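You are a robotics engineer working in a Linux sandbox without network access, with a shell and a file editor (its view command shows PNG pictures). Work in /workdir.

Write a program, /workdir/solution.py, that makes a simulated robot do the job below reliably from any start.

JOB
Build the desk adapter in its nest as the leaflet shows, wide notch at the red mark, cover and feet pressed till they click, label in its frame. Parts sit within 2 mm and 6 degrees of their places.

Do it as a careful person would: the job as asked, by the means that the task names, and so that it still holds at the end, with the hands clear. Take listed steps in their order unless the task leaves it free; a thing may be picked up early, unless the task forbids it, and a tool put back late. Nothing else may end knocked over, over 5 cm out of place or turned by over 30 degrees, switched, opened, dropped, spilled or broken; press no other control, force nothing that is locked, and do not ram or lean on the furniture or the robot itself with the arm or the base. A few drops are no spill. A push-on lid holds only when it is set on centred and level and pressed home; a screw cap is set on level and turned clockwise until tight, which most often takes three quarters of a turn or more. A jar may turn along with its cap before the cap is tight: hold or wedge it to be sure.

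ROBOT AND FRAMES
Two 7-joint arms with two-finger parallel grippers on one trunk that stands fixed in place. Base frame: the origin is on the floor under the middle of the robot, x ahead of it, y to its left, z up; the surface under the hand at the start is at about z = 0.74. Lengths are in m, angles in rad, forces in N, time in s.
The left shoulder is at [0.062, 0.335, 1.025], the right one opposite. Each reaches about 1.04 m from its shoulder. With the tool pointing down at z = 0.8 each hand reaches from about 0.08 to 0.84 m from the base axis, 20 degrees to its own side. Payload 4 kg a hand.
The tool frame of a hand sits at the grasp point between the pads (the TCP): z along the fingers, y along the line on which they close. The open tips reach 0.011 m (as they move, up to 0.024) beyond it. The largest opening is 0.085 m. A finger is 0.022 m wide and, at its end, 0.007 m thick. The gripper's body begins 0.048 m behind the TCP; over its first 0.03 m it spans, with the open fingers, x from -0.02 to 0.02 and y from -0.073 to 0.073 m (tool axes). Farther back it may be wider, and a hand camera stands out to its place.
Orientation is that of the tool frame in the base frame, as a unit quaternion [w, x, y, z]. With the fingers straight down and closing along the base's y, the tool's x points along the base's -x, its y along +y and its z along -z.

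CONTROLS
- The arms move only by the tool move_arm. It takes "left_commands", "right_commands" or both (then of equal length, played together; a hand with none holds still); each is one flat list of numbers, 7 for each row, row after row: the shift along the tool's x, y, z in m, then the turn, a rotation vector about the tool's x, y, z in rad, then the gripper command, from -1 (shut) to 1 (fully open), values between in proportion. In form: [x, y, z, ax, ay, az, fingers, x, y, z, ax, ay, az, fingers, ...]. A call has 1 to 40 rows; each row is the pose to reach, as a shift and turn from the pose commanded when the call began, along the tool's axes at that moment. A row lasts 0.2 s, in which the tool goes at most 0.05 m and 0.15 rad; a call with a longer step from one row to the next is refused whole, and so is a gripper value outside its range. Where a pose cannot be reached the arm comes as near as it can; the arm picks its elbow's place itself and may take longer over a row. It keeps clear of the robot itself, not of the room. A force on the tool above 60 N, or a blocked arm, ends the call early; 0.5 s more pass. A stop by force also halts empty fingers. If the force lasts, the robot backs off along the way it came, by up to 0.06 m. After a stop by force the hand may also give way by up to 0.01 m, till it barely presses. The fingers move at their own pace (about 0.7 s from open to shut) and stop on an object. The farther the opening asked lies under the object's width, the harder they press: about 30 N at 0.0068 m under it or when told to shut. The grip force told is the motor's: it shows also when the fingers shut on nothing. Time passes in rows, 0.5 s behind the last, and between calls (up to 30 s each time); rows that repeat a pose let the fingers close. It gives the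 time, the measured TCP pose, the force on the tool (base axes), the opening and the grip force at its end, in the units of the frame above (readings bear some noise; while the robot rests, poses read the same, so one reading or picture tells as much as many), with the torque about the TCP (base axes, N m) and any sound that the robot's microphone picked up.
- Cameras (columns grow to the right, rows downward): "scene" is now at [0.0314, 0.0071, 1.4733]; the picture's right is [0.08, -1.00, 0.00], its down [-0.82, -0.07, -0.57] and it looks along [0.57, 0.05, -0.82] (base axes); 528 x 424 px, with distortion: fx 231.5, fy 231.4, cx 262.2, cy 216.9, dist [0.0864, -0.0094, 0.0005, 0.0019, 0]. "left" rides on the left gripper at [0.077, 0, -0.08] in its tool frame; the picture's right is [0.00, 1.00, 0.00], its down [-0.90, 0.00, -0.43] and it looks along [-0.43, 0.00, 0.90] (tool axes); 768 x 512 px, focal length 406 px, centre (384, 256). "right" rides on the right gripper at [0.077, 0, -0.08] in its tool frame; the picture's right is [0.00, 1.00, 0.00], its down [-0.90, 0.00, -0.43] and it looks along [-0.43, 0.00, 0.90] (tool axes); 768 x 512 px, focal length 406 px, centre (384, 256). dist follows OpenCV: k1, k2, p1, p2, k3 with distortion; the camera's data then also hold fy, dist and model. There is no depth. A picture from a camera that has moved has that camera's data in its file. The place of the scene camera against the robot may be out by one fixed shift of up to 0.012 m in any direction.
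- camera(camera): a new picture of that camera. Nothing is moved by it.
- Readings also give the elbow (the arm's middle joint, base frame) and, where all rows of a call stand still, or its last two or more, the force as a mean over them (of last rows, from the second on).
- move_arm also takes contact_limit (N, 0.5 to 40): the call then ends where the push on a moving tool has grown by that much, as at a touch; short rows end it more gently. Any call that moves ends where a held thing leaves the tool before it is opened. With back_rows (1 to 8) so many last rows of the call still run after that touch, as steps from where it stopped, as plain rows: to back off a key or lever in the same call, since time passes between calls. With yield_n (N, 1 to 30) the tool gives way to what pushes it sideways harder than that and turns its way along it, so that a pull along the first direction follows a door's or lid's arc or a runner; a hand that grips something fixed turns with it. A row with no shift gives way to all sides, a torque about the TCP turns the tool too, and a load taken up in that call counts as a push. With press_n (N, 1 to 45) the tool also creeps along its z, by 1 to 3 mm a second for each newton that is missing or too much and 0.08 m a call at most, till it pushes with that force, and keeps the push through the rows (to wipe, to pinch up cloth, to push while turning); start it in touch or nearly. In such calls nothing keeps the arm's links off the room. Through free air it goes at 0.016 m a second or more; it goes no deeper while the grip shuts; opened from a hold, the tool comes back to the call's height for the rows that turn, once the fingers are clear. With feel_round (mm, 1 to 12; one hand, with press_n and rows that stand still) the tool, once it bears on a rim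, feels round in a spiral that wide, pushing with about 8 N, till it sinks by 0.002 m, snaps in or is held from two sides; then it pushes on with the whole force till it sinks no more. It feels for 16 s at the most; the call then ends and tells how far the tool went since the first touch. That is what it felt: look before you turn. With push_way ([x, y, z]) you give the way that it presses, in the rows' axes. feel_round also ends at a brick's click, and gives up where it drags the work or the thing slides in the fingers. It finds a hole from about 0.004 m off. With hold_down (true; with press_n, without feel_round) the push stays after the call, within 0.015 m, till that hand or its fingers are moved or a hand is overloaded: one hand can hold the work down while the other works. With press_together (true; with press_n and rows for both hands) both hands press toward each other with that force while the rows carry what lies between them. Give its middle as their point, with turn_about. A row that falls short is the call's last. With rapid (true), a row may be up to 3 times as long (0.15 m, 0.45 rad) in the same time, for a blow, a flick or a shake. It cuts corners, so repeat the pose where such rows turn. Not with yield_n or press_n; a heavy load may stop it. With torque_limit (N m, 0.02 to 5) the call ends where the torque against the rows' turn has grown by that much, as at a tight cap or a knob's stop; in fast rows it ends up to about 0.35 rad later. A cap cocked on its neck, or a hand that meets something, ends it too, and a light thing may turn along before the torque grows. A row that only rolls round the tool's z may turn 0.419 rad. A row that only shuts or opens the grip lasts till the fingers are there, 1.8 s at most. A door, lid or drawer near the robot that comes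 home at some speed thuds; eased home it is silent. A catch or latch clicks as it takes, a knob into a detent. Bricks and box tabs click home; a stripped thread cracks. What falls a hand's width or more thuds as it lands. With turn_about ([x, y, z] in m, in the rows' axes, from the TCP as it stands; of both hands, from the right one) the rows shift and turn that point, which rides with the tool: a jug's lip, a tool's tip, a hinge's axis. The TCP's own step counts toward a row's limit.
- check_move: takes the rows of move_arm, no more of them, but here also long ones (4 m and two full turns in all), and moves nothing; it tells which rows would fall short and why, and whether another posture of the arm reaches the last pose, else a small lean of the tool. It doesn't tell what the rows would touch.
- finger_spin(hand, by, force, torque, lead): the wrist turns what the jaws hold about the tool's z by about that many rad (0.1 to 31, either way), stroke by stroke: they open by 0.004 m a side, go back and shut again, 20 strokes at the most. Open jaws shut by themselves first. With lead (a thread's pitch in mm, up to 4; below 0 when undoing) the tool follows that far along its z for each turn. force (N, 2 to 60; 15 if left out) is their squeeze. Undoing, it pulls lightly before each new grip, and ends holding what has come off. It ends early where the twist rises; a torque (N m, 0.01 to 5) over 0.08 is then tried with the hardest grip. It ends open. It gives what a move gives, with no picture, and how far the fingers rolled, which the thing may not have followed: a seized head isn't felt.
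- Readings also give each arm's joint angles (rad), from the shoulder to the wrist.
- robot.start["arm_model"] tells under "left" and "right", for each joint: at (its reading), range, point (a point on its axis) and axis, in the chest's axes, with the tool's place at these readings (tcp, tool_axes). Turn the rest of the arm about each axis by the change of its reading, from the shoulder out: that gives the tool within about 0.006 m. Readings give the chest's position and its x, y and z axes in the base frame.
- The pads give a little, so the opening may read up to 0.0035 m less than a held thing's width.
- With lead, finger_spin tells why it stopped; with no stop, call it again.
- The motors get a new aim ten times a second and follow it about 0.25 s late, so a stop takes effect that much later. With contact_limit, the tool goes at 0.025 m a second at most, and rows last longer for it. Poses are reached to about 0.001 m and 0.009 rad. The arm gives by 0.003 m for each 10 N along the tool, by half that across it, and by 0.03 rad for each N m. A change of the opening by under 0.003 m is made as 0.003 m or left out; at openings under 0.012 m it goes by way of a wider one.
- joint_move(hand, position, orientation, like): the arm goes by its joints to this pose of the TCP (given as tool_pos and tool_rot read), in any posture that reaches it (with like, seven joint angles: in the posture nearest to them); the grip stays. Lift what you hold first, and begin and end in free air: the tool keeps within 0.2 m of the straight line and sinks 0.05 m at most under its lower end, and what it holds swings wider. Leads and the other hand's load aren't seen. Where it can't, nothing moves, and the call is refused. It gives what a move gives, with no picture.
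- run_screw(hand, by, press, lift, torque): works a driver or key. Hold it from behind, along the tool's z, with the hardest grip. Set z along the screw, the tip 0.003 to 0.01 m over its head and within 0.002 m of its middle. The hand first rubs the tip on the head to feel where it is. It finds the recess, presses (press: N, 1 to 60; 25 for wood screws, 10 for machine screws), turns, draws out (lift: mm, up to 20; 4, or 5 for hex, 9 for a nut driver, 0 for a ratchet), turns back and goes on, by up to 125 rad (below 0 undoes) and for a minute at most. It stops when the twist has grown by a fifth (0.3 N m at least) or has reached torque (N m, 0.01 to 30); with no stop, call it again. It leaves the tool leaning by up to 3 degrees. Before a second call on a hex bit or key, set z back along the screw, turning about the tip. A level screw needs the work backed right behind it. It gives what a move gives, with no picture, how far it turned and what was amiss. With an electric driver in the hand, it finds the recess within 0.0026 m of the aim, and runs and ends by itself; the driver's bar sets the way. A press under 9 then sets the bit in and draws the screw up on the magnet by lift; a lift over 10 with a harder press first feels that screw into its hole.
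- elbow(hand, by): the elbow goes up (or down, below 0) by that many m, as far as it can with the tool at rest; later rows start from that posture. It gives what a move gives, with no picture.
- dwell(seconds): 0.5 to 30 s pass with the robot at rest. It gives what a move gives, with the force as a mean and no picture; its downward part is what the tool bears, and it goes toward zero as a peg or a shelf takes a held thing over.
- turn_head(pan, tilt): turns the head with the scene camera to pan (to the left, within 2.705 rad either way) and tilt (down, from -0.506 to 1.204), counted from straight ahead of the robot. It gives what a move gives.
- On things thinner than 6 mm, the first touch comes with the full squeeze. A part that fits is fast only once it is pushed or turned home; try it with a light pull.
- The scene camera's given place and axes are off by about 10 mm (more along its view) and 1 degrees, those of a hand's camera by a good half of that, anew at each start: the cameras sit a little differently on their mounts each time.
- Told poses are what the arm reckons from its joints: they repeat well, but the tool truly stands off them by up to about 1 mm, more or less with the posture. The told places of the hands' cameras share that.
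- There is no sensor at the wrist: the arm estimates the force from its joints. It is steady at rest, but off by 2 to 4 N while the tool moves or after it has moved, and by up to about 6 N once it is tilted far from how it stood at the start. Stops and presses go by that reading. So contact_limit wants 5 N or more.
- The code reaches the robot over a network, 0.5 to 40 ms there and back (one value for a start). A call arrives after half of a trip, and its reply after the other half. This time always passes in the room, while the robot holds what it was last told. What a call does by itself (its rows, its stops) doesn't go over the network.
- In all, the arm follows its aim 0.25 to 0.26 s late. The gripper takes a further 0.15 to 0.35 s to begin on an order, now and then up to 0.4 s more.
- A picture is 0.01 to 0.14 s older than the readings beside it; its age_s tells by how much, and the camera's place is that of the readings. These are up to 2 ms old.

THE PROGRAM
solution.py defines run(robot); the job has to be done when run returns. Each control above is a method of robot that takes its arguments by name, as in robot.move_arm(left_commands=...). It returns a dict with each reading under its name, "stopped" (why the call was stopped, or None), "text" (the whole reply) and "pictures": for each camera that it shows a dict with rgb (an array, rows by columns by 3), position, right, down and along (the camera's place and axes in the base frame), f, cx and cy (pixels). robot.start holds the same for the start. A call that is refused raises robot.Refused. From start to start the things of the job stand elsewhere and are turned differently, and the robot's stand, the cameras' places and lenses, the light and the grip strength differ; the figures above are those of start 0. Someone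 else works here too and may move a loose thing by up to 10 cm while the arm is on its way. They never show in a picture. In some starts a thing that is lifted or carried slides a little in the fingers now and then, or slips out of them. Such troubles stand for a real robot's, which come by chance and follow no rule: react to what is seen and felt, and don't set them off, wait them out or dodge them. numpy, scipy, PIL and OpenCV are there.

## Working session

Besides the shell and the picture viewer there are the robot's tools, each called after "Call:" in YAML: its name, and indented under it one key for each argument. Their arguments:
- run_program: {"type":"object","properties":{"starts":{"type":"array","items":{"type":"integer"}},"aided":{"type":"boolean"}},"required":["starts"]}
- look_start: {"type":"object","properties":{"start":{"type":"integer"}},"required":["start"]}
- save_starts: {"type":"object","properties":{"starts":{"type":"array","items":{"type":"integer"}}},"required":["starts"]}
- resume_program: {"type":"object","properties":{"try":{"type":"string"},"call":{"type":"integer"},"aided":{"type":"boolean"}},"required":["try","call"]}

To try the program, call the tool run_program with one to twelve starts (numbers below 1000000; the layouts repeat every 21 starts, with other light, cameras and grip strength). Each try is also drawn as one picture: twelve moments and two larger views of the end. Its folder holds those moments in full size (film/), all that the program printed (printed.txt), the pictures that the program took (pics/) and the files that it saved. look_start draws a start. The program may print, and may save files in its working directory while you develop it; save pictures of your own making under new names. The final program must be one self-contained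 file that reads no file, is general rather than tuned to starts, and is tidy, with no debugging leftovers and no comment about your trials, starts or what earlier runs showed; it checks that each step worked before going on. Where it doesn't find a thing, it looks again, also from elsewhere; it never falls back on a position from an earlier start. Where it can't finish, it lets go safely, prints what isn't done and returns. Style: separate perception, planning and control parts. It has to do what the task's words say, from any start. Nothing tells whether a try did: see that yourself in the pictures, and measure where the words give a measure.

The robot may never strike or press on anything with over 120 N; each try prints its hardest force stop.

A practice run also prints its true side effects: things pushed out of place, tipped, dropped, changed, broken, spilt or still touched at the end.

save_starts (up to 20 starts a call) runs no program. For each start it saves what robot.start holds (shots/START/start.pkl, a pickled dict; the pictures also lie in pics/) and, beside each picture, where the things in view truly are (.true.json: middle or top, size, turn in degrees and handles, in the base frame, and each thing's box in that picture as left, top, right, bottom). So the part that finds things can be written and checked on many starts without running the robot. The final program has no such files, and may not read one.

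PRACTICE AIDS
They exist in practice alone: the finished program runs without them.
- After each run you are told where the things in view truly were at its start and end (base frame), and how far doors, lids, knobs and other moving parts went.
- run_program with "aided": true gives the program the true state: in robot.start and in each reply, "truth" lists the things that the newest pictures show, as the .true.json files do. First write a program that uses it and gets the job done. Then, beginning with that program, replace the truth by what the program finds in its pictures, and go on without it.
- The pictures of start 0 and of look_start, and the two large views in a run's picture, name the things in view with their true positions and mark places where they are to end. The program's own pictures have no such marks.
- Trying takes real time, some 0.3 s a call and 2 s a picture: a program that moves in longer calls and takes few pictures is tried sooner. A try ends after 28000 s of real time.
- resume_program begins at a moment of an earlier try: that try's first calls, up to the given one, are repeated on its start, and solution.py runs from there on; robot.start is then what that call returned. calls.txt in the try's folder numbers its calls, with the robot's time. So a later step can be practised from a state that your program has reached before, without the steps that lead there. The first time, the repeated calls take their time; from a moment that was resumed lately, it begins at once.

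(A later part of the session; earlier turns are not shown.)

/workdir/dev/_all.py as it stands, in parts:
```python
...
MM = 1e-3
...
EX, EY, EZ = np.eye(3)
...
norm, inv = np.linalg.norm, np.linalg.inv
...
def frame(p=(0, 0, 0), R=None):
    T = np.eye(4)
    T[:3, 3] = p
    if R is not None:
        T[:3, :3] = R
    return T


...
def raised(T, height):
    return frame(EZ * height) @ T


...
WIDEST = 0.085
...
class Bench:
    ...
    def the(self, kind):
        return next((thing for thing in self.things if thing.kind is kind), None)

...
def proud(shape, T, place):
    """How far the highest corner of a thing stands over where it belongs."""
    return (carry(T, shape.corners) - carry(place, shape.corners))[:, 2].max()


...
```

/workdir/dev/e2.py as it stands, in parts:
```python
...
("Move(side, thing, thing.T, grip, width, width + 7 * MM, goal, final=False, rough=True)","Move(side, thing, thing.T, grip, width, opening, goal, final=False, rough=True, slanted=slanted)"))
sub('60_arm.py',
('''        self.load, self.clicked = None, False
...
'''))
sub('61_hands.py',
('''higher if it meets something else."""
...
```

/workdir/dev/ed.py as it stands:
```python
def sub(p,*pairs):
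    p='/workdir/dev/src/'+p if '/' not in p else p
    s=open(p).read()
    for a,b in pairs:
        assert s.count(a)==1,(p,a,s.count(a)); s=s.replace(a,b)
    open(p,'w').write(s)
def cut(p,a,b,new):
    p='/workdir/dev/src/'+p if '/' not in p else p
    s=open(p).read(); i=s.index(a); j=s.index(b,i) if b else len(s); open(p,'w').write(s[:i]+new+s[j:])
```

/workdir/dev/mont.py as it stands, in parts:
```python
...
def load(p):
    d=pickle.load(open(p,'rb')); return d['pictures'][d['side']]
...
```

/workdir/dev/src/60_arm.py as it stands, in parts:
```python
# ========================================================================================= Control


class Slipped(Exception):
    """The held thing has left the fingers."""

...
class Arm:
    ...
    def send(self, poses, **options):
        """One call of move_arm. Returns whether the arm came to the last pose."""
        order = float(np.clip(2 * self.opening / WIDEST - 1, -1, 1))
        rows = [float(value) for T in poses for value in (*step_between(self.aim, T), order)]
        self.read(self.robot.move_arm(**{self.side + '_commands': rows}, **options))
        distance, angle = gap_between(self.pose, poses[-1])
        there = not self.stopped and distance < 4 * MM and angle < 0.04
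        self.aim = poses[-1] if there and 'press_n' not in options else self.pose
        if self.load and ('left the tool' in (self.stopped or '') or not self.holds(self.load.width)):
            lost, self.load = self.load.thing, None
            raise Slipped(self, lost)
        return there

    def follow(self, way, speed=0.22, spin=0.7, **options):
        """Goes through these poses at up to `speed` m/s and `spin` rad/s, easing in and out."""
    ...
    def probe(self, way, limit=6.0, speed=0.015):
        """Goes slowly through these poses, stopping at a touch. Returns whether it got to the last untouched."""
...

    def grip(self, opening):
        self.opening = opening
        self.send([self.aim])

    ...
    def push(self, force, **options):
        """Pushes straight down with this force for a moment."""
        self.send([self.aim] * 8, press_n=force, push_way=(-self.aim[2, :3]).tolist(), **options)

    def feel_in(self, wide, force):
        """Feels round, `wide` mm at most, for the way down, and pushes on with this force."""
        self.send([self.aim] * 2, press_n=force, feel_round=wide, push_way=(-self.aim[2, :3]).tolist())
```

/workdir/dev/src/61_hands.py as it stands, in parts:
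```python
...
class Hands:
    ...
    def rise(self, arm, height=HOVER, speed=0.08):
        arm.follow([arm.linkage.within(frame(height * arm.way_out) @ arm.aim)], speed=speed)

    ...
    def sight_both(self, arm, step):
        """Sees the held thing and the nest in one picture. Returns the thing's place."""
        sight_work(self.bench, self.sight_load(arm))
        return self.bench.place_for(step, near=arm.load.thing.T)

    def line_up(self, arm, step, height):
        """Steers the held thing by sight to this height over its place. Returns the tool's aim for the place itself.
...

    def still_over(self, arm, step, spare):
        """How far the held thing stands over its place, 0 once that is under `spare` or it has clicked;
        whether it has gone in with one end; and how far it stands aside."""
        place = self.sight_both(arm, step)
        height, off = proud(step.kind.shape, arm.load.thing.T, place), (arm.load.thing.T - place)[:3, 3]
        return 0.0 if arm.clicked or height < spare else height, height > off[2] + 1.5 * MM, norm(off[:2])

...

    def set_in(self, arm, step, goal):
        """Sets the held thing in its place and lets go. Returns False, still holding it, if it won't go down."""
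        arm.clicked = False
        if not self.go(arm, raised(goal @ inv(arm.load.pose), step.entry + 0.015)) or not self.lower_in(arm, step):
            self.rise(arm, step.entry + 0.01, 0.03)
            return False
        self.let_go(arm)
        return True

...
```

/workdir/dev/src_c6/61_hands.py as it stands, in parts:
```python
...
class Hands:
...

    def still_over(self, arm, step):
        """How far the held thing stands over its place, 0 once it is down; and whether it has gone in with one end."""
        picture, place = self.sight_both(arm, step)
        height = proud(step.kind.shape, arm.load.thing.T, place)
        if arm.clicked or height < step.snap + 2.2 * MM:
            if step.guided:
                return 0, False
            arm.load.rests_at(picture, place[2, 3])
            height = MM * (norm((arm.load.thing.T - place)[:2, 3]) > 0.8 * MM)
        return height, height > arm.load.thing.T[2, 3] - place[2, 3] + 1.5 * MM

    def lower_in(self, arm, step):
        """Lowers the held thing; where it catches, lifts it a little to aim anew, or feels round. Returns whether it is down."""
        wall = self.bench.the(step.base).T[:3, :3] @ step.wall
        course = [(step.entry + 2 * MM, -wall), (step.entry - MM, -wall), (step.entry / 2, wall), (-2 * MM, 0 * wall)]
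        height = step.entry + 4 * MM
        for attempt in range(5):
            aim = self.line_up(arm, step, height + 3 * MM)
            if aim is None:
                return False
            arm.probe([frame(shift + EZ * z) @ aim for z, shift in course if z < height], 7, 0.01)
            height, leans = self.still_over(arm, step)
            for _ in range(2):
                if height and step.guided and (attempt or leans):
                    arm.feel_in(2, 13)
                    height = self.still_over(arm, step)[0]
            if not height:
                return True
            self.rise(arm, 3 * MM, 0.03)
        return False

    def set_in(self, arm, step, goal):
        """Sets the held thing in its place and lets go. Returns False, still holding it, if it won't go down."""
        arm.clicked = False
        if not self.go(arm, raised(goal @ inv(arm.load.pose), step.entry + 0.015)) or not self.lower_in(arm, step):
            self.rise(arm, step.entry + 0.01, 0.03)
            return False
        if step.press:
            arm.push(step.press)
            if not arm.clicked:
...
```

```bash
cd /workdir/dev; cat src/62_label.py src/80_job.py
```

```text
class Labelling:
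    """Both hands at the label. One carries it by an edge. The other watches, and pins it down, since its glue
    holds on to the lower finger. Once it lies flat it sticks, so it has to be right before it is let go."""

    def __init__(self, hands, label, pinch):
        self.hands, self.bench, self.label, self.pinch = hands, hands.bench, label, pinch
        self.arm, self.watcher = hands.arms[pinch.side], hands.arms[pinch.watcher]

    @property
    def screens(self):
        return [(finger_shape(round(self.arm.width, 4)), self.arm.pose, 2.5 * MM)]

    def sight(self):
        """Sees the label through the watcher's camera. Returns the picture, or None if it doesn't show the label."""
        picture = self.watcher.picture()
        T = sight_label(picture, self.label.T, 8 * MM, self.screens)
        if T is None:
            return None
        self.label.T = T
        if self.arm.load:
            self.arm.load.pose = inv(self.arm.pose) @ T
        return picture

    def watch(self, T):
        self.watcher.opening = 0.0
        return self.hands.travel(self.watcher, self.pinch.watching(T))

    def take(self):
        """Pinches the label where it overhangs the feeder, and draws it off. Returns whether it came."""
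        arm, pinch, label = self.arm, self.pinch, self.label
        ready = backed(label.T @ pinch.grip, 0.04)
        self.hands.park(self.watcher)
        self.hands.park(arm)
        arm.opening = pinch.opening
        if not (arm.unfold(arm.linkage.within(raised(ready, 0.15))) and self.watch(label.T) and self.sight()):
            return False
        arm.follow([raised(ready, 0.04)], speed=0.12)
        if not (arm.probe([ready], 7, 0.025) and self.sight() and arm.probe([stepped(label.T @ pinch.grip, arm.lag)], 7, 0.025)):
            arm.follow([frame(EZ * (arm.aim - ready)[2, 3]) @ ready], speed=0.05)
            return False
        arm.grip(0.0)
        arm.load = Load(label, 0.0, inv(pinch.grip))
        arm.follow([label.T @ frame(mm(0, -40, 12)) @ inv(label.T) @ arm.aim], speed=0.03)
        if not self.sight():
            arm.load = None
            arm.grip(pinch.opening)
        return arm.load is not None

    def bring(self):
        place = self.bench.place_for(LABEL_STEP)
        over = raised(self.pinch.slanted(place) @ inv(self.arm.load.pose), 0.02)
        self.hands.rise(self.watcher, 0.06, 0.2)
        self.arm.follow([raised(self.arm.aim, 0.025), raised(over, 0.045), over], speed=0.12)

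    def set_down(self, lead):
        """Steers the label by sight till its far edge touches, `lead` off its place. Returns whether it was seen."""
        arm, bench, lags = self.arm, self.bench, []
        self.watch(bench.place_for(LABEL_STEP))
        for height in (7 * MM, 4 * MM, None):
            picture = self.sight()
            if picture is None:
                return False
            sight_work(bench, picture)
            lags.append(arm.lag)
            goal = self.pinch.slanted(stepped(bench.place_for(LABEL_STEP), lead))
            aim = stepped(goal @ inv(arm.load.pose), np.mean(lags[-2:], 0))
            if height:
                arm.follow([raised(aim, height)], speed=0.03)
        arm.probe([raised(aim, -1.5 * MM)], 5, 0.005)
        return True

    def pin(self, force):
        """Holds the far edge down with the watcher's finger tips. Returns how far off it would lie if flat, or None."""
        watcher, pinch, place = self.watcher, self.pinch, self.bench.place_for(LABEL_STEP)
        pull = pinch.grip[:3, 2]
        behind = carry(pinch.grip, EZ * tip_beyond(0))
        point = behind + pull * (-14 * MM * pinch.edge - behind[0]) / pull[0]
        T = fingertip_on(carry(place, point + mm(0, 3, 1.5)), pinch.watcher_axes(place))
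        watcher.follow([raised(T, 0.025), raised(T, 7 * MM)], speed=0.06)
        watcher.probe([raised(stepped(T, watcher.lag), -5 * MM)], 5, 0.01)
        watcher.push(force, hold_down=True)
        picture = watcher.picture()
        sight_work(self.bench, picture)
        place = self.bench.place_for(LABEL_STEP)
        seen = sight_leaning(picture, pinch.slanted(place), place @ pinch.far, self.screens)
        if seen is None:
            return None
        edge = inv(place) @ seen @ pinch.far
        return step_between(frame(), flat(*edge[:2, 3], 0, yaw_of(edge)) @ inv(pinch.far))

    def peel(self):
        """Draws the finger from under the pinned label, slowly, so that its end doesn't whip down.

        Returns whether the label stayed. If it came along, it is gripped again.
        """
        arm, load, self.arm.load = self.arm, self.arm.load, None
        arm.grip(5 * MM)
        arm.follow([backed(arm.aim, 0.014)], speed=0.006)
        seen = sight_label(self.watcher.picture(), raised(arm.pose @ load.pose, -2.5 * MM), 4 * MM, self.screens, 1.55)
        if seen is not None:
            arm.grip(0.0)
            arm.load, self.label.T = load, raised(seen, 2.5 * MM)
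            return False
        arm.follow([backed(arm.aim, 0.025)], speed=0.05)
        self.label.T = self.bench.place_for(LABEL_STEP)
        return True

    def lay(self):
        """Pins the label in its frame, anew if it isn't true there, and lets it go. Returns whether it lies there."""
        lead, force = np.zeros(6), 10
        self.bring()
        for attempt in range(12):
            if not self.set_down(lead):
                return False
            off = self.pin(force)
            miss = 1.7 if off is None else norm([*off[:2] / (0.85 * MM), off[5] / (2.2 * DEG)])
            if miss > 1 + 0.1 * attempt:
                lead = lead if off is None else lead - 0.4 * off
            elif self.peel():
                return True
            else:
                force += 4
            self.hands.rise(self.watcher, 0.025, 0.05)
            self.hands.rise(self.arm, 5 * MM, 0.03)
        return False

    def withdraw(self):
        """Takes both hands away, and turns the level one down again."""
        self.hands.rise(self.watcher)
        self.hands.park(self.watcher)
        self.hands.rise(self.arm, self.bench.level + 0.23 - self.arm.aim[2, 3], 0.15)
        self.arm.unfold(self.hands.planner.rest_pose(self.arm.side))
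# ============================================================================================= Job

SURVEYS = (((0.72, 0.30), (0.48, 0.28), (0.60, 0.06), (0.72, -0.18), (0.48, -0.14)),
           ((0.80, 0.42), (0.60, 0.40), (0.40, 0.10), (0.78, 0.10), (0.60, -0.32), (0.40, -0.28)))
ALL_ROUND = np.arange(12) * 30 * DEG


class GaveUp(Exception):
    pass


class Job:
    def __init__(self, robot):
        self.bench = Bench()
        self.hands = Hands(robot, self.bench)
        self.surveys, self.to_do = 0, [*STEPS, LABEL_STEP]

    def survey(self):
        """Looks the whole bench over, from other places than the last time."""
        pictures = {arm: [] if self.surveys else [arm.first_picture] for arm in self.hands.arms.values()}
        for x, y in SURVEYS[self.surveys % 2]:
            arm = self.hands.arms['left' if y > 0.05 else 'right']
            self.hands.go(arm, arm.linkage.within(frame((x - 0.036, y, self.bench.level + 0.27), hand_axes(0, 25 * DEG))), WIDEST)
            pictures[arm].append(arm.picture())
        if not self.surveys:
            for arm, own in pictures.items():
                arm.calibrate(own)
        self.bench.map_out(sum(pictures.values(), []), upset=[step.kind for step in STEPS if self.surveys])
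        self.surveys += 1

    def look_from(self, point, slant, distance=0.17, headings=ALL_ROUND, earlier=(), thing=None):
        """A picture of the point, from another side than the earlier ones; None if no hand gets there."""
        for tilt, farther in ((slant, 0), (slant / 2, 0.03), (slant + 0.2, 0.08)):
            eyes = [point + (distance + farther) * (turn(EZ * heading) @ turn(EY * tilt) @ EZ) for heading in headings]
            eyes = [eye for eye in eyes if all(unit((eye - point)[:2]) @ unit((p.eye - point)[:2]) < 0.4 for p in earlier)]
            picture = eyes and self.hands.look(point, self.bench.clearest(eyes, thing) if thing else eyes)
            if picture:
                return picture
        return None

    def look_about(self, kind, point):
        """Looks for a thing that was moved from this point, or has fallen near it."""
        bench, pictures = self.bench, []
        point, wanted = np.r_[point[:2], bench.level], bench.missing(kind)
        while len(pictures) < 2 and (picture := self.look_from(point, 20 * DEG, 0.26, earlier=pictures)):
            pictures.append(picture)
            bench.forget_moved([picture])
            bench.seek(pictures, upset=[kind])
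            if bench.missing(kind) < wanted:
                return
        if kind.widths and len(pictures) == 2:
            bench.things += filter(None, [search_near(bench, kind, point, pictures)])

    def orient_cover(self, cover):
        """Finds the cover's wide notch by looking at its ends."""
        evidence = 0.0
        for end, aside in ((1, 0), (-1, 0), (1, 0.5), (-1, 0.5)):
            headings = yaw_of(cover.T) + end * np.pi / 2 + aside + grid((0.3, 0.3))[:, 0]
            picture = self.look_from(carry(cover.T, EY * end * 0.055), 42 * DEG, headings=headings)
            if picture:
                evidence += notch_evidence(picture, judge(picture, COVER, cover.T, 4 * MM, 0).T)
            if end < 0 and abs(evidence) > 0.8:
                break
        cover.T, cover.margin = cover.T @ flat(0, 0, 0, np.pi * (evidence < 0)), abs(evidence)

    def look_close(self, thing, leniency):
        """Makes sure of a thing from near by. Returns whether it is there."""
        pictures, slant = [], (40 if thing.kind is FOOT or thing.fallen else 18) * DEG
        while len(pictures) < 3 and (picture := self.look_from(thing.middle, slant, earlier=pictures, thing=thing)):
            pictures.append(picture)
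            seen = examine(self.bench, thing, pictures)
            thing.T, thing.score, thing.margin = seen.T, seen.score, seen.margin
            sure = seen.score > SURE_SCORE and (seen.margin > 0.05 or thing.kind is COVER)
            if len(pictures) > thing.fallen and (sure or seen.score < LEAST_SCORE - 0.15):
                break
        there = thing.score > SURE_SCORE - 0.05 - leniency and not self.bench.is_double(thing)
        if not there:
            self.bench.things.remove(thing)
            self.bench.mistaken.append(thing)
            self.look_about(thing.kind, thing.middle)
        elif thing.kind is COVER:
            self.orient_cover(thing)
        return there

    def locate(self, kind):
        """A loose thing of this kind, just seen from near by; first any that lies on the work.

        The longer nothing better turns up, the poorer a likeness will do.
        """
        bench = self.bench
        for attempt in range(7):
            if not bench.loose(kind):
                self.survey()
            if not bench.loose(kind):
                bench.mistaken.clear()
                self.look_about(kind, bench.the(NEST).middle)
            thing = max(bench.loose(kind), key=lambda thing: (not bench.carries(thing), thing.score), default=None)
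            if thing and self.look_close(thing, 0.025 * attempt):
                return thing
        raise GaveUp(f'the {kind.name} was not found')

    def check(self, arm, thing, step):
        """Looks whether the part sits in its place; if in doubt, from other sides too."""
        pictures, good = [], False
        arm.grip(WIDEST)
        picture = arm.picture()
        while picture:
            sight_work(self.bench, picture, pictures)
            pictures.append(picture)
            good, fit = inspect(self.bench, thing, step, pictures)
            thing.T, thing.score = fit.T, fit.match
            picture = not good and len(pictures) < 3 and self.look_from(thing.middle, 30 * DEG, earlier=pictures, thing=thing)
        return good

    def is_home(self, thing, step):
        return sits_right(thing.kind, raised(thing.T, -step.snap), self.bench.place_for(step, thing.T))

    def confirm(self, thing, step, clicked):
        """Whether a part that was let go sits in its place. One that still has to click is pressed first."""
        good = self.check(self.hands.last, thing, step)
        for harder in (10, 15):
            if step.press and not clicked and self.is_home(thing, step):
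                clicked = self.hands.press(carry(thing.T, EZ * thing.kind.shape.bounds[1, 2]), step.press + harder)
                good = self.check(self.hands.last, thing, step)
        if step.press:
            return clicked or good and proud(thing.kind.shape, thing.T, self.bench.place_for(step, thing.T)) < MM
        return good

    def carry_out(self, move, step):
        """Makes one move toward a step. Returns whether the step is done."""
        hands, arm, thing = self.hands, self.hands.arms[move.side], move.thing
        if isinstance(move, Rake):
            hands.rake(move)
            self.find_again(thing)
        elif not hands.pick_up(move):
            thing.fallen, thing.missed = True, (*thing.missed, move.take)
            if thing not in self.bench.things:
                self.look_about(thing.kind, thing.middle)
            elif thing.score < SURE_SCORE:
                self.survey()
        elif not move.final:
            hands.lay_down(arm, move.goal)
            thing.laid, thing.missed = thing.T if tilt_of(move.goal) > 0.3 else None, ()
            thing.fallen |= thing.laid is not None
            if move.rough:
                self.find_again(thing)
        elif hands.set_in(arm, step, move.goal):
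            thing.fallen = True
            return self.confirm(thing, step, arm.clicked)
        else:
            hands.put_aside(arm)
        return False

    def find_again(self, thing):
        self.bench.things.remove(thing)
        self.look_about(thing.kind, thing.middle)

    def advance(self, thing, step):
        """Does the next thing that brings this part to its place. Returns whether it is there."""
        if self.is_home(thing, step) and self.confirm(thing, step, False):
            return True
        move = self.hands.planner.next_move(thing, step)
        try:
            return bool(move) and self.carry_out(move, step)
        except Slipped as slip:
            self.hands.rise(slip.arm)
            self.find_again(slip.thing)
            return False

    def do(self, step):
        for attempt in range(24):
            if attempt % 8 == 7:
                self.survey()
            thing = self.locate(step.kind)
            if self.advance(thing, step):
                thing.built = True
                return
        raise GaveUp(f'the {step.kind.name} could not be set in')

    def take_label(self):
        """Draws the label off the feeder. Returns the two hands at work with it."""
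        bench = self.bench
        for _ in range(4):
            label = Thing(LABEL, self.locate(FEEDER).T @ LABEL_ON_FEEDER)
            bench.things.append(label)
            pinch = self.hands.planner.pinch(label, bench.place_for(LABEL_STEP))
            if pinch:
                work = Labelling(self.hands, label, pinch)
                if work.take():
                    return work
                work.withdraw()
            bench.things.remove(label)
            self.survey()
        raise GaveUp('the label could not be taken off the feeder')

    def stick_label(self):
        work = self.take_label()
        try:
            laid = work.lay()
        finally:
            work.withdraw()
        if not laid:
            raise GaveUp('the label was lost on its way')
        for y in mm(0, -18, 18):
            self.hands.press(carry(work.label.T, y * EY + MM * EZ), 15)
        if not self.check(self.hands.last, work.label, LABEL_STEP):
            raise GaveUp('the label does not lie true in its frame')

    def build(self):
        self.survey()
        if not self.bench.is_complete():
            self.survey()
        while self.bench.missing(NEST):
            if self.surveys == 4:
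                raise GaveUp('the nest was not found')
            self.survey()
        for step in STEPS:
            self.do(step)
            self.to_do.remove(step)
        self.stick_label()
        self.to_do.remove(LABEL_STEP)


def run(robot):
    job = Job(robot)
    try:
        job.build()
    except (GaveUp, Slipped, robot.Refused) as reason:
        print(f'Stopped: {reason}. Not done: {", ".join(step.kind.name for step in job.to_do)}.')
    job.hands.stand_clear()
```

```bash
cd /workdir/dev; cat src/12_kinds.py; cat hooks.py m1.py tail.py; cat /workdir/runs/047*/printed.txt | cut -c1-260 | head -60
```

```text
@dataclass(eq=False)
class Kind:
    """A kind of thing: how it looks, how it may lie and how it is held. Lengths are in m."""
    name: str
    shape: Shape
    tint: str
    face: tuple  # half sizes and height of the face that shows the tint from above
    widths: tuple = ()  # across the jaws when they close along its x and along its y; 0 where they can't
    hold: tuple = ()  # height at which it is held, and the lowest that the fingers may go when it is set in
    alike: int = 1  # in how many turns about its own z it is the same; 0 if it is round
    count: int = 1
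    stand: float = 0.0  # height over the bench at which it is offered
    tumbles: tuple = ()  # other ways in which it can lie, as turns about its own x and y in degrees


def mm(*values):
    return tuple(value * MM for value in values)


ON_ANY_SIDE = ((90, 0), (-90, 0), (0, 90), (0, -90), (180, 0))
NEST = Kind('nest', nest_shape(), 'beige', mm(58, 86, 12))
FEEDER = Kind('label feeder', feeder_shape(), 'slate', mm(60, 55, 75))
SHELL = Kind('lower shell', shell_shape(), 'dark', mm(29, 62, 12), mm(58, 0), mm(11, 3))
CHANNEL = Kind('shield channel', channel_shape(), 'amber', mm(24, 38, 4), mm(51, 0), mm(21, 16), alike=2)
BOARD = Kind('circuit board', board_shape(), 'yellow', mm(17, 15, 21), mm(34.2, 30.8), mm(13, 7))
BLOCK = Kind('output block', plug_shape('orange', 8, 5.6, -1), 'orange', mm(8, 6.7, 24), mm(16, 16.3), mm(20, 15.8),
             tumbles=ON_ANY_SIDE)
INLET = Kind('inlet', plug_shape('grey', 11.92, 9.74, 1, (-4.36, 4.36)), 'grey', mm(12, 6.7, 24), mm(24, 16.3),
             mm(20, 15.8), tumbles=ON_ANY_SIDE)
PAD = Kind('thermal pad', pad_shape(), 'blue', mm(12, 12, 3), mm(0, 24), mm(1.5, -3.5), alike=4, stand=0.018)
CAN = Kind('shield can', box_shape('copper', 19.35, 17.35, 24), 'copper', mm(19.5, 17.5, 24), mm(39, 35), mm(17, 10), alike=2,
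           tumbles=((90, 0), (0, 90)))
COVER = Kind('cover', cover_shape(), 'dark', mm(29, 62, 20), mm(58, 0), mm(12, 4))
FOOT = Kind('rubber foot', foot_shape(), 'grey', mm(6, 6, 12), mm(13, 0), mm(8, 3.7), alike=0, count=4,
            tumbles=((180, 0), (90, 0), (41.6, 0)))
LABEL = Kind('label', label_shape(), 'white', mm(17, 28, 0.9), alike=2)


@dataclass(eq=False)
class Step:
    """One step of the leaflet: a part, the thing that takes it, and its place on that thing."""
    kind: Kind
    base: Kind
    place: tuple
    entry: float  # height over its place from which it may touch something
    jaws: int = 0  # its own axis along which the jaws must close to find room
    snap: float = 0.0  # height over its place at which it rests until it is pressed
    press: float = 0.0  # force that makes it click
    wall: tuple = (0, 0, 0)  # a small shift toward the wall along which it is slid down
    guided: bool = True  # whether it goes down only where it belongs
    spare: float = 2.2 * MM  # how far over where it rests it may be let go


STEPS = [Step(SHELL, NEST, mm(0, 0, 12), 10 * MM),
         Step(CHANNEL, SHELL, mm(0, 0, 3), 15 * MM),
         Step(BOARD, SHELL, mm(0, 0, 7), 20.5 * MM, jaws=1),
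         Step(BLOCK, SHELL, mm(0, -51.85, 3), 15 * MM, wall=mm(0, -0.9, 0)),
         Step(INLET, SHELL, mm(0, 51.85, 3), 15 * MM, wall=mm(0, 0.9, 0)),
         Step(PAD, BOARD, mm(0, 0, 21), 3 * MM, jaws=1, guided=False, spare=4.5 * MM),
         Step(CAN, BOARD, mm(0, 0, 1.6), 22.5 * MM, jaws=1),
         Step(COVER, SHELL, mm(0, 0, 18), 15 * MM, snap=1.5 * MM, press=30),
         *(Step(FOOT, COVER, mm(19.14 * sx, 49.33 * sy, 17), 3 * MM, snap=1.5 * MM, press=25) for sx, sy in QUADRANTS)]
LABEL_STEP = Step(LABEL, COVER, mm(0, 0, 20), 0)
STEP_OF = {step.kind: step for step in (*STEPS, LABEL_STEP)}
LABEL_ON_FEEDER = frame(mm(0, -59, 75))

# Ranges of lightness, redness and blueness, as logarithms against the green mat's, with grey at zero.
TINTS = {
    'mat': ((-1.2, 0.5), (-0.55, -0.17), (-0.3, -0.03)),
    'black': ((-3.0, -0.6), (-0.3, 0.5), (-0.35, 0.2)),
    'dark': ((-3.0, -0.15), (-0.15, 0.08), (-0.03, 0.22)),
    'slate': ((-0.8, 0.1), (-0.1, 0.02), (0.02, 0.14)),
    'grey': ((-0.25, 0.65), (-0.07, 0.05), (-0.04, 0.08)),
    'white': ((0.2, 1.2), (-0.12, 0.1), (-0.12, 0.08)),
    'beige': ((0.05, 0.9), (-0.03, 0.12), (-0.2, -0.06)),
    'red': ((-1.2, 0.7), (0.17, 1.6), (-0.2, 0.2)),
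    'brown': ((-1.5, 0.2), (0.1, 0.8), (-0.5, 0.0)),
    'pink': ((-0.5, 0.4), (0.22, 0.38), (0.0, 0.14)),
    'blue': ((-0.2, 0.7), (-0.6, -0.25), (0.1, 0.4)),
    'yellow': ((0.15, 1.0), (-0.08, 0.12), (-1.6, -0.45)),
    'amber': ((-0.7, 0.5), (0.2, 0.45), (-1.7, -0.6)),
    'orange': ((-0.8, 0.5), (0.48, 0.85), (-1.4, -0.4)),
    'copper': ((-1.1, 0.8), (0.17, 0.53), (-0.62, -0.24)),
}
_wrap(Arm,'picture',_pic)
_wrap(Arm,'calibrate',lambda r,a,p:_log('mount',a.side,r,_st(step_between(MOUNT,a.mount))))
_wrap(Job,'survey',lambda r,j:_log('survey','; '.join(_th(t) for t in j.bench.things if not t.built)))
_wrap(Job,'look_close',lambda r,j,t,l:_log('close',r,_th(t)))
_wrap(Job,'look_about',lambda r,j,k,p:_log('ABOUT','; '.join(_th(t) for t in j.bench.loose(k))))
_wrap(Slipped,'__init__',before=lambda s,a,t:_log('SLIP',_th(t)))
_wrap(Job,'do',before=lambda j,s:(_save(j,STEPS.index(s)),_log('=== STEP',STEPS.index(s),s.kind.name)))
_wrap(Planner,'next_move',lambda m,p,t,s:_log('plan',m and (('RAKE',m.side,m.begin[:3,3],m.end[:3,3]) if isinstance(m,Rake) else (m.side,'S-'*m.slanted+('final' if m.final else 'ROUGH' if m.rough else 'relay'),'lean %.0f/%.0f roll %.0f head %.0f open %.0f'%(np.arcsin(m.take[2,0])/DEG,np.arcsin((m.goal@m.grip)[2,0])/DEG,np.arcsin(m.take[2,1])/DEG,np.arctan2((m.goal@m.grip)[1,0],(m.goal@m.grip)[0,0])/DEG,(m.opening-m.width)*1e3)))))
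_wrap(Hands,'pick_up',lambda r,h,m:_log('pick',r,'w %.1f'%(h.arms[m.side].width*1e3),_th(m.thing)))
_f0=Load.take
def _tk(l,fit,p,o):
    b=p.tool@l.pose; c=frame(carry(b,EZ*l.thing.kind.hold[0]),p.tool[:3,:3]); first=l.marks is None; _f0(l,fit,p,o)
    _log(' held' if first else ' SLID','m%.2f'%fit.match,_st(step_between(c,fit.T@inv(b)@c)),'marks',len(l.marks[0]))
Load.take=_tk
_wrap(Load,'marks_kept',lambda r,l,p:setattr(l,'kept',r))
_wrap(globals(),'sight_nest',lambda r,*a:r or _log(' NEST NOT SEEN'))
_wrap(Hands,'sight_both',lambda r,h,a,s:_log(' miss',_st(step_between(r,a.load.thing.T)),'lag',(a.aim-a.pose)[:3,3]*1e3,'k%.2f'%a.load.kept,'base',_st(step_between(h.bench.the(NEST).T,h.bench.the(s.base).T))[[0,1,5]]))
_wrap(Hands,'press',lambda r,h,*k:_log('PRESS',r))
_wrap(Hands,'put_aside',before=lambda h,a:_log('ASIDE'))
_wrap(Hands,'set_in',lambda r,h,a,*k:_log('set_in',r,'click',a.clicked))
_wrap(Arm,'probe',lambda r,a,way,*k,**kw:_log(' probe',r,'F',a.force,'end',(a.pose-way[-1])[:3,3]*1e3))
def _in(r,b,t,s,ps):
    pl=b.place_for(s,near=r[1].T); fr=Fit(t.kind.shape,r[1].T,ps,FREELY,(8,5,3,2),b.screens(t)); sh=ps[-1].tint_shares(t.kind.shape,r[1].T,b.screens(t))
    _log('inspect',r[0],_st(step_between(pl,r[1].T)),'m%.2f'%r[1].match,'free',_st(step_between(pl,fr.T)),'m%.2f'%fr.match,'tint %.2f/%d'%(sh.mean() if len(sh) else -1,len(sh)))
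_wrap(globals(),'inspect',_in)
_wrap(globals(),'notch_evidence',lambda r,*a:_log(' notch %.2f'%r))
_wrap(Arm,'read',lambda r,a,rep:a.tangled and _log(' TANGLED',a.side,a.elbow,a.joints))
_wrap(Arm,'unfold',lambda r,a,T:_log(' UNFOLD',r,a.side,a.joints))
_wrap(Labelling,'take',lambda r,l:_log('L take',r,l.label.T[:3,3]*1e3,l.arm.load and _st(step_between(inv(l.pinch.grip),l.arm.load.pose))))
_wrap(Labelling,'sight',lambda r,l:r or _log('L NOT SEEN'))
_wrap(Labelling,'set_down',lambda r,l,lead:_log('L down',r,'lead',_st(lead)[[0,1,5]],'at',_st(step_between(l.pinch.slanted(l.bench.place_for(LABEL_STEP)),l.label.T))))
_wrap(Labelling,'peel',lambda r,l:_log('L peel',r))
_wrap(Labelling,'pin',lambda r,l,f:_log('L pin',r is not None and _st(r)[[0,1,5]],'F',l.watcher.force))
_wrap(Job,'stick_label',before=lambda j:(_save(j,12),_log('=== LABEL')))
_run=run
def run(robot):
    import sys
    global REC,START
    out=sys.stdout; sys.stdout=open('log.txt','w',buffering=1); t0=time.time(); REC=_Rec(robot); START=robot.start
    _wrap(Job,'build',before=lambda j:JOB.append(j))
    try: _run(REC)
    except Exception: traceback.print_exc(file=sys.stdout); print(traceback.format_exc()[-300:],file=out)
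    sys.stdout=out; L=open('log.txt').read().split('\n')
    print('real %.0f'%(time.time()-t0),'todo',len(JOB[0].to_do),*[l for l in L if l.startswith('Stopped')],'slips',sum('SLIP' in l for l in L),'aside',sum('ASIDE' in l for l in L),'about',sum('ABOUT' in l for l in L),'surveys',JOB[0].surveys)
# ---- dev tail: logging, snapshots
import pickle,copyreg,functools,time,os,traceback,glob
np.set_printoptions(precision=2,suppress=True,linewidth=200)
_K={k.name:k for k in globals().copy().values() if isinstance(k,Kind)}
class _Rec:
    def __init__(s,r,n=0): s._r,s.n,s.start,s.Refused,s.last,s.truth,s.np=r,n,r.start,r.Refused,r.start,r.start.get('truth'),0
    def __getattr__(s,k):
        f=getattr(s._r,k)
        def g(**kw):
            s.n+=1; r=f(**kw); s.last=r if 'clock' in r else s.last
            if r.get('truth'): s.truth=r['truth']
            ex=[l for l in r['text'].split('\n') if l.strip() and not l.startswith(('left_','right_','clock','chest','head '))and k!='camera']
            ex=[l for l in ex if not l.startswith(_QUIET)]
            if ex or r['stopped']: print('      #%d %s %s'%(s.n,{a:b for a,b in kw.items() if 'commands' not in a and a not in('push_way','like','orientation','position')},' | '.join(ex)[:330] or r['stopped']))
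            return r
        return g
_QUIET=('left joints allow','right joints allow')
def _log(*a): print('%4d %5.0f'%(REC.n,REC.last['clock']),*a)
def _st(s): return np.r_[s[:3]*1e3,s[3:]/DEG]
def _wrap(o,name,after=None,before=None):
    f=o[name] if isinstance(o,dict) else getattr(o,name)
    def g(*a,**k):
        if before: before(*a,**k)
        r=f(*a,**k)
        if after: after(r,*a,**k)
        return r
    o.__setitem__(name,g) if isinstance(o,dict) else setattr(o,name,g)
def _th(t): return '%s %s y%.0f t%.0f s%.2f m%.2f'%(t.kind.name.split()[-1],t.T[:3,3]*1e3,yaw_of(t.T)/DEG,tilt_of(t.T)/DEG,t.score,t.margin)
def _pic(r,arm,reply=None):
    r.n=REC.n
    with open('p%04d.pk'%REC.n if reply is None else 'p0000%s.pk'%arm.side,'wb') as f:
        pickle.dump(dict(jpg=cv2.imencode('.png',r.rgb)[1],f=r.f,c=r.centre+0.5,tool=r.tool,mount=arm.mount,width=arm.width,side=arm.side,things=[(t.kind.name,t.T,t.built) for t in JOB[0].bench.things] if JOB else []),f)
JOB=[]
def _save(job,i):
    b=job.bench
    pickle.dump(dict(n=REC.n,i=i,level=b.level,bare=b.bare,fix=[(s.bounds,T) for s,T in b.fixtures],things=[(t.kind.name,t.T,t.score,t.margin,t.built) for t in b.things],surveys=job.surveys,last=job.hands.last.side,
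        arms={k:dict(mount=a.mount,aim=a.aim,offset=a.offset,opening=a.opening) for k,a in job.hands.arms.items()},start={k:v for k,v in START.items() if k in('arm_model','chest position')}),open('snap%02d.pk'%i,'wb'))
def _load(robot,f):
    global REC,START
    d=pickle.load(open(f,'rb')); REC=_Rec(robot,d['n']); START=dict(robot.start); START.update(d['start'])
    START['pictures']={k:robot.camera(camera=k)['pictures'][k] for k in('left','right')}; REC.n+=2; REC.start=START
    job=Job(REC); b=job.bench; b.level,b.bare,job.surveys=d['level'],d['bare'],d['surveys']; job.hands.last=job.hands.arms[d['last']]
    b.fixtures=[(box_shape('pink',*(bd[1]*1e3)),T) for bd,T in d['fix']]; b.things=[Thing(_K[n],*r) for n,*r in d['things']]
    for k,a in job.hands.arms.items(): a.__dict__.update(d['arms'][k])
    JOB[:]=[job]; return job,d['i']
def _begin(robot):
    global REC,START
    REC=_Rec(robot); START=robot.start; job=Job(REC); JOB[:]=[job]; return job
def _truth(*names): return [(t['name'].split()[-1],t['centre'],t['yaw'],t['tilt']) for t in REC.truth or [] if any(n in t['name'] for n in names)]
free pose 29.5 F 1.5 cmd 29.8
      #9 {'contact_limit': 7} stopped in row 8 (right hand): the force on the tool changed by as much as was asked; the commanded pose now lies on the row's line, as far along as the tool got
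stop pose 0.3 F 1.6 cmd 0.2
plain4 pose 0.4 F 8.7 cmd -4.2
plain8 pose 0.3 F 20.1 cmd -8.4
plain12 pose 0.3 F 28.9 cmd -11.9
limit40/8 pose 0.3 F 19.1 cmd -8.3
press13 pose 0.4 F 12.2 cmd -5.4
press25 pose 0.1 F 26.0 cmd -11.2
      #47 {'press_n': 13, 'feel_round': 2} the right tool went since the first touch: [0.0004, -0.0011, 0.0]
feel pose 0.2 F 8.2 cmd -3.1
hold pose 0.1 F 13.1 cmd -4.3
```

```bash
cd /workdir/dev; cat st3.py; python st3.py cover 28 0 2>&1 | cut -c1-220 | tail -60
```

```text
import re,glob,sys,numpy as np,collections
kind=sys.argv[1]; C=collections.Counter(); rows=[]
for d in sorted(glob.glob('/workdir/runs/0*_start*')):
    n=int(d.split('/')[-1][:3])
    if n<int(sys.argv[2]): continue
    try: L=open(d+'/log.txt').read()
    except: continue
    for blk in L.split('=== ')[1:]:
        if kind not in blk.split('\n')[0]: continue
        for part in blk.split(' plan ')[1:]:
            if 'set_in' not in part: continue
            lean=re.search(r'lean (\S+)',part).group(1); ev=''
            for l in part.split('\n'):
                if ' miss ' in l:
                    v=np.array(re.search(r'miss \[(.*?)\]',l).group(1).split(),float); ev+=' (%.1f,%.1f|%.1f)'%tuple(v[:3]) if v[2]<7 or 'probe' in ev[-9:] or ev[-1:] in 'pP' and ev else ''
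                elif 'SLID' in l: v=np.array(re.search(r'\[(.*?)\]',l).group(1).split(),float); ev+=' S%.1f'%v[2] if abs(v[2])>.7 else ''
                elif ' probe ' in l and 'pick' in part[:part.index(l)] and 'set_in' not in part[:part.index(l)]: ev+=' p' if 'True' in l else ' P'
                elif 'heard' in l and ('snap' in l or 'click' in l): ev+=' CLICK'
                elif 'feel_round' in l: ev+=' feel'
                elif 'set_in' in l: ev+=' IN' if 'set_in True' in l else ' FAIL'
                elif 'PRESS' in l: ev+=' press'
            key=' '.join(w for w in ev.split() if w[0] not in '(S'); C[key]+=1; rows.append((key,d.split('/')[-1],lean,ev))
print(C.most_common(12))
common=[k for k,_ in C.most_common(int(sys.argv[3]))]
for k,d,lean,ev in rows:
    if k not in common: print(d,lean,ev[:170])
[('p CLICK IN', 9), ('P CLICK IN', 6), ('P P feel CLICK IN', 4), ('P P CLICK IN', 3), ('P p CLICK IN', 2), ('P P feel feel FAIL', 2), ('P feel feel FAIL', 1)]
031_start42 0/-0  P (-0.0,-0.3|2.6) CLICK IN
031_start53 -0/-0  p (0.1,0.1|1.0) CLICK IN
031_start56 -0/-0  p (0.1,0.1|1.2) CLICK IN
031_start58 -0/-0  P (-0.2,0.4|9.3) P (-0.1,0.6|9.4) feel (0.2,-2.4|2.5) CLICK (-0.1,-1.6|0.1) IN
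031_start88 -0/-0  P (0.3,-0.6|4.4) CLICK (0.6,-0.5|0.1) IN
033_start109 -0/0  p (0.3,0.0|1.1) CLICK IN
033_start45 0/-0  p (0.1,-0.0|1.1) CLICK IN
033_start60 -0/-0  P (0.2,-0.2|4.4) CLICK (0.4,-0.7|-0.0) IN
033_start62 0/0  P (0.6,1.0|4.5) p (0.4,-0.1|1.2) CLICK IN
033_start73 0/0  p (-0.3,-0.3|1.2) CLICK IN
033_start74 -0/-0  P (0.0,-0.4|2.6) CLICK (-0.4,-0.4|0.4) IN
033_start75 0/-0  P (-0.1,-0.0|9.1) P (0.4,0.4|1.2) CLICK IN
035_start81 -0/0  P (-0.3,0.7|9.2) P (-0.0,0.5|9.0) feel (0.2,-1.3|0.9) CLICK IN
035_start82 10/-0  S5.4 P (-0.2,-0.1|4.3) CLICK (-0.0,-0.6|-0.0) IN
035_start92 0/0  p (0.1,0.0|1.1) CLICK IN
035_start93 -0/-0  p (0.2,-0.0|1.2) CLICK IN
035_start96 -0/0  p (0.0,0.6|1.1) CLICK IN
035_start98 -0/-0  P (-0.2,0.0|7.7) feel (-0.4,0.5|4.2) feel (-0.6,-1.4|4.1) (-0.9,-1.4|4.2) FAIL
035_start98 0/-0  P (0.1,-0.5|5.7) CLICK (0.8,-1.8|-0.0) IN
036_start117 0/0  p (0.0,-0.2|1.2) CLICK IN
036_start118 0/-0  P (0.2,-0.0|8.1) P (-0.0,0.4|9.0) feel (-0.7,-0.5|3.8) feel (-0.6,-0.5|3.0) (-0.7,-0.5|3.2) FAIL
036_start118 0/-0  P (0.4,0.1|9.0) P (0.6,0.3|9.1) feel (-1.2,-0.4|2.8) CLICK (-1.0,-0.4|-0.1) IN
036_start119 -0/-0  P (0.1,0.3|8.9) P (-0.1,0.5|1.1) CLICK IN
036_start125 0/-0  P (0.2,0.5|9.4) P (0.5,1.1|9.4) feel (-1.8,3.1|4.3) feel (-1.2,3.9|3.9) (-1.7,3.4|4.0) FAIL
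036_start125 0/0  P (0.9,0.6|9.3) P (-0.1,0.5|9.3) feel (-0.9,-1.9|2.9) CLICK (0.4,-1.9|-0.2) IN
036_start130 0/-0  P (0.3,-0.4|7.0) P (0.3,0.1|4.1) CLICK (-0.2,-0.6|0.0) IN
036_start138 -0/-0  P (0.8,-0.1|8.3) p (0.2,1.0|1.1) CLICK IN
```

```bash
cd /workdir/dev; cp -r src src_c10; cat ed.py; grep -n "stopped\b\|\.force" src/*.py; grep -h "out of reach" /workdir/runs/03[56]_start*/log.txt | head -3 | cut -c1-330; grep -n "swing" src/*.py
cat > /tmp/e.py <<'EOF'
from ed import *
sub('60_arm.py',
("""        there = not self.stopped and distance < 4 * MM and angle < 0.04
        self.aim = poses[-1] if there and 'press_n' not in options else self.pose
""","""        there = not self.stopped and distance < 4 * MM and angle < 0.04
        if there and 'press_n' not in options:
            self.aim = poses[-1]
        else:  # a stop leaves the pose commanded at the tool; a push leaves it as much deeper as the arm gives
            pushing = self.force[2] > 6 and not self.stopped
            self.aim = raised(self.pose, -self.force[2] / STIFFNESS * pushing)
"""),
("""    def grip(self, opening):""","""    @property
    def eased(self):
        \"\"\"The pose to command so that the tool stays where it is and no longer bears down.\"\"\"
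        return raised(self.aim, max(0, self.pose[2, 3] - self.aim[2, 3]))

    def grip(self, opening):"""),
("""# ========================================================================================= Control

""","""# ========================================================================================= Control

STIFFNESS = 2.3 / MM  # N for each m that a tool which bears on something is told to go deeper

"""))
sub('61_hands.py',
("frame(height * arm.way_out) @ arm.aim)], speed=speed)","frame(height * arm.way_out) @ arm.eased)], speed=speed)"),
("""        arm.load = None
        arm.grip(min(WIDEST, arm.width + 6 * MM))
""","""        arm.load = None
        if arm.pose[2, 3] > arm.aim[2, 3] + 3 * MM:
            arm.follow([raised(arm.eased, -1.5 * MM)], speed=0.05)
        arm.grip(min(WIDEST, arm.width + 6 * MM))
"""))
cut('61_hands.py',"    def still_over(","    def set_in(",'''    def still_over(self, arm, step):
        """How far the held thing stands over its place (0 once it has clicked); whether it has gone in with one end;
        and how far it stands aside."""
        if arm.clicked:
            return 0.0, False, 0.0
        place = self.sight_both(arm, step)
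        height, off = proud(step.kind.shape, arm.load.thing.T, place), (arm.load.thing.T - place)[:3, 3]
        return height, height > off[2] + 1.5 * MM, norm(off[:2])

    def lower_in(self, arm, step):
        """Lowers the held thing and pushes it home. Where it catches, lifts it a little to aim anew, or feels round.

        Returns whether it is down.
        """
        wall = self.bench.the(step.base).T[:3, :3] @ step.wall
        course = [(step.entry + 2 * MM, -wall), (step.entry - MM, -wall), (step.entry / 2, wall), (-2 * MM, 0 * wall)]
        height, spare = step.entry + 4 * MM, step.snap + step.spare
        for attempt in range(6):
            aim = self.line_up(arm, step, height + 3 * MM)
            if aim is None:
                return False
            arm.probe([frame(shift + EZ * z) @ aim for z, shift in course if z < height], 7, 0.01)
            height, leans, aside = self.still_over(arm, step)
            for _ in range(2):
                if height > spare and step.guided and (attempt or leans):
                    arm.feel_in(2, 13)
                    height = self.still_over(arm, step)[0]
            down = height < spare and (step.guided or aside < (0.8 + 0.15 * attempt) * MM)
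            if down and step.press and not arm.clicked:
                arm.push(step.press)
                height = min(height, self.still_over(arm, step)[0])
                down, spare = height < step.snap + 0.6 * MM, max(height - 0.5 * MM, step.snap + 0.6 * MM)
            if down:
                return True
            height = max(height, 2 * MM)
            self.rise(arm, 3 * MM, 0.03)
        return False

''')
EOF
python /tmp/e.py 2>&1 || (cp /tmp/e.py e_tmp.py; python e_tmp.py); diff src/61_hands.py src_c10/61_hands.py | head -90
```

```text
def sub(p,*pairs):
    p='/workdir/dev/src/'+p if '/' not in p else p
    s=open(p).read()
    for a,b in pairs:
        assert s.count(a)==1,(p,a,s.count(a)); s=s.replace(a,b)
    open(p,'w').write(s)
def cut(p,a,b,new):
    p='/workdir/dev/src/'+p if '/' not in p else p
    s=open(p).read(); i=s.index(a); j=s.index(b,i) if b else len(s); open(p,'w').write(s[:i]+new+s[j:])
src/60_arm.py:37:        self.width, self.force = reply[self.side + '_width'], np.array(reply[self.side + '_wrist_force'])
src/60_arm.py:40:        self.stopped = reply['stopped']
src/60_arm.py:72:        there = not self.stopped and distance < 4 * MM and angle < 0.04
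src/60_arm.py:74:        if self.load and ('left the tool' in (self.stopped or '') or not self.holds(self.load.width)):
src/60_arm.py:108:        return not self.stopped
src/00_geometry.py:38:def swing(a, b):
src/40_linkage.py:68:        tip, poses = swing(A[:3, 2], B[:3, 2]), []
src/40_linkage.py:72:            poses.append(frame(point, turn(swing(axes[:, 2], along)) @ axes @ turn(EZ * (first + s * (last - first)))))
Traceback (most recent call last):
  File "/tmp/e.py", line 1, in <module>
    from ed import *
ModuleNotFoundError: No module named 'ed'
47c47
<         arm.follow([arm.linkage.within(frame(height * arm.way_out) @ arm.eased)], speed=speed)
---
>         arm.follow([arm.linkage.within(frame(height * arm.way_out) @ arm.aim)], speed=speed)
51,52d50
<         if arm.pose[2, 3] > arm.aim[2, 3] + 3 * MM:
<             arm.follow([raised(arm.eased, -1.5 * MM)], speed=0.05)
157,161c155,157
<     def still_over(self, arm, step):
<         """How far the held thing stands over its place (0 once it has clicked); whether it has gone in with one end;
<         and how far it stands aside."""
<         if arm.clicked:
<             return 0.0, False, 0.0
---
>     def still_over(self, arm, step, spare):
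>         """How far the held thing stands over its place, 0 once that is under `spare` or it has clicked;
>         whether it has gone in with one end; and how far it stands aside."""
164c160
<         return height, height > off[2] + 1.5 * MM, norm(off[:2])
---
>         return 0.0 if arm.clicked or height < spare else height, height > off[2] + 1.5 * MM, norm(off[:2])
179c175,177
<             height, leans, aside = self.still_over(arm, step)
---
>             height, leans, aside = self.still_over(arm, step, spare)
>             if not step.guided and aside > (0.8 + 0.15 * attempt) * MM:
>                 height = max(height, spare / 2)
181c179
<                 if height > spare and step.guided and (attempt or leans):
---
>                 if height and step.guided and (attempt or leans):
183,185c181,182
<                     height = self.still_over(arm, step)[0]
<             down = height < spare and (step.guided or aside < (0.8 + 0.15 * attempt) * MM)
<             if down and step.press and not arm.clicked:
---
>                     height = self.still_over(arm, step, spare)[0]
>             if step.press and not height and not arm.clicked:
187,189c184,186
<                 height = min(height, self.still_over(arm, step)[0])
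<                 down, spare = height < step.snap + 0.6 * MM, max(height - 0.5 * MM, step.snap + 0.6 * MM)
<             if down:
---
>                 height = 0.0 if arm.clicked else self.still_over(arm, step, 1.2 * MM)[0]
>                 spare = min(spare, height - 0.5 * MM)
>             if not height:
191d187
<             height = max(height, 2 * MM)
```

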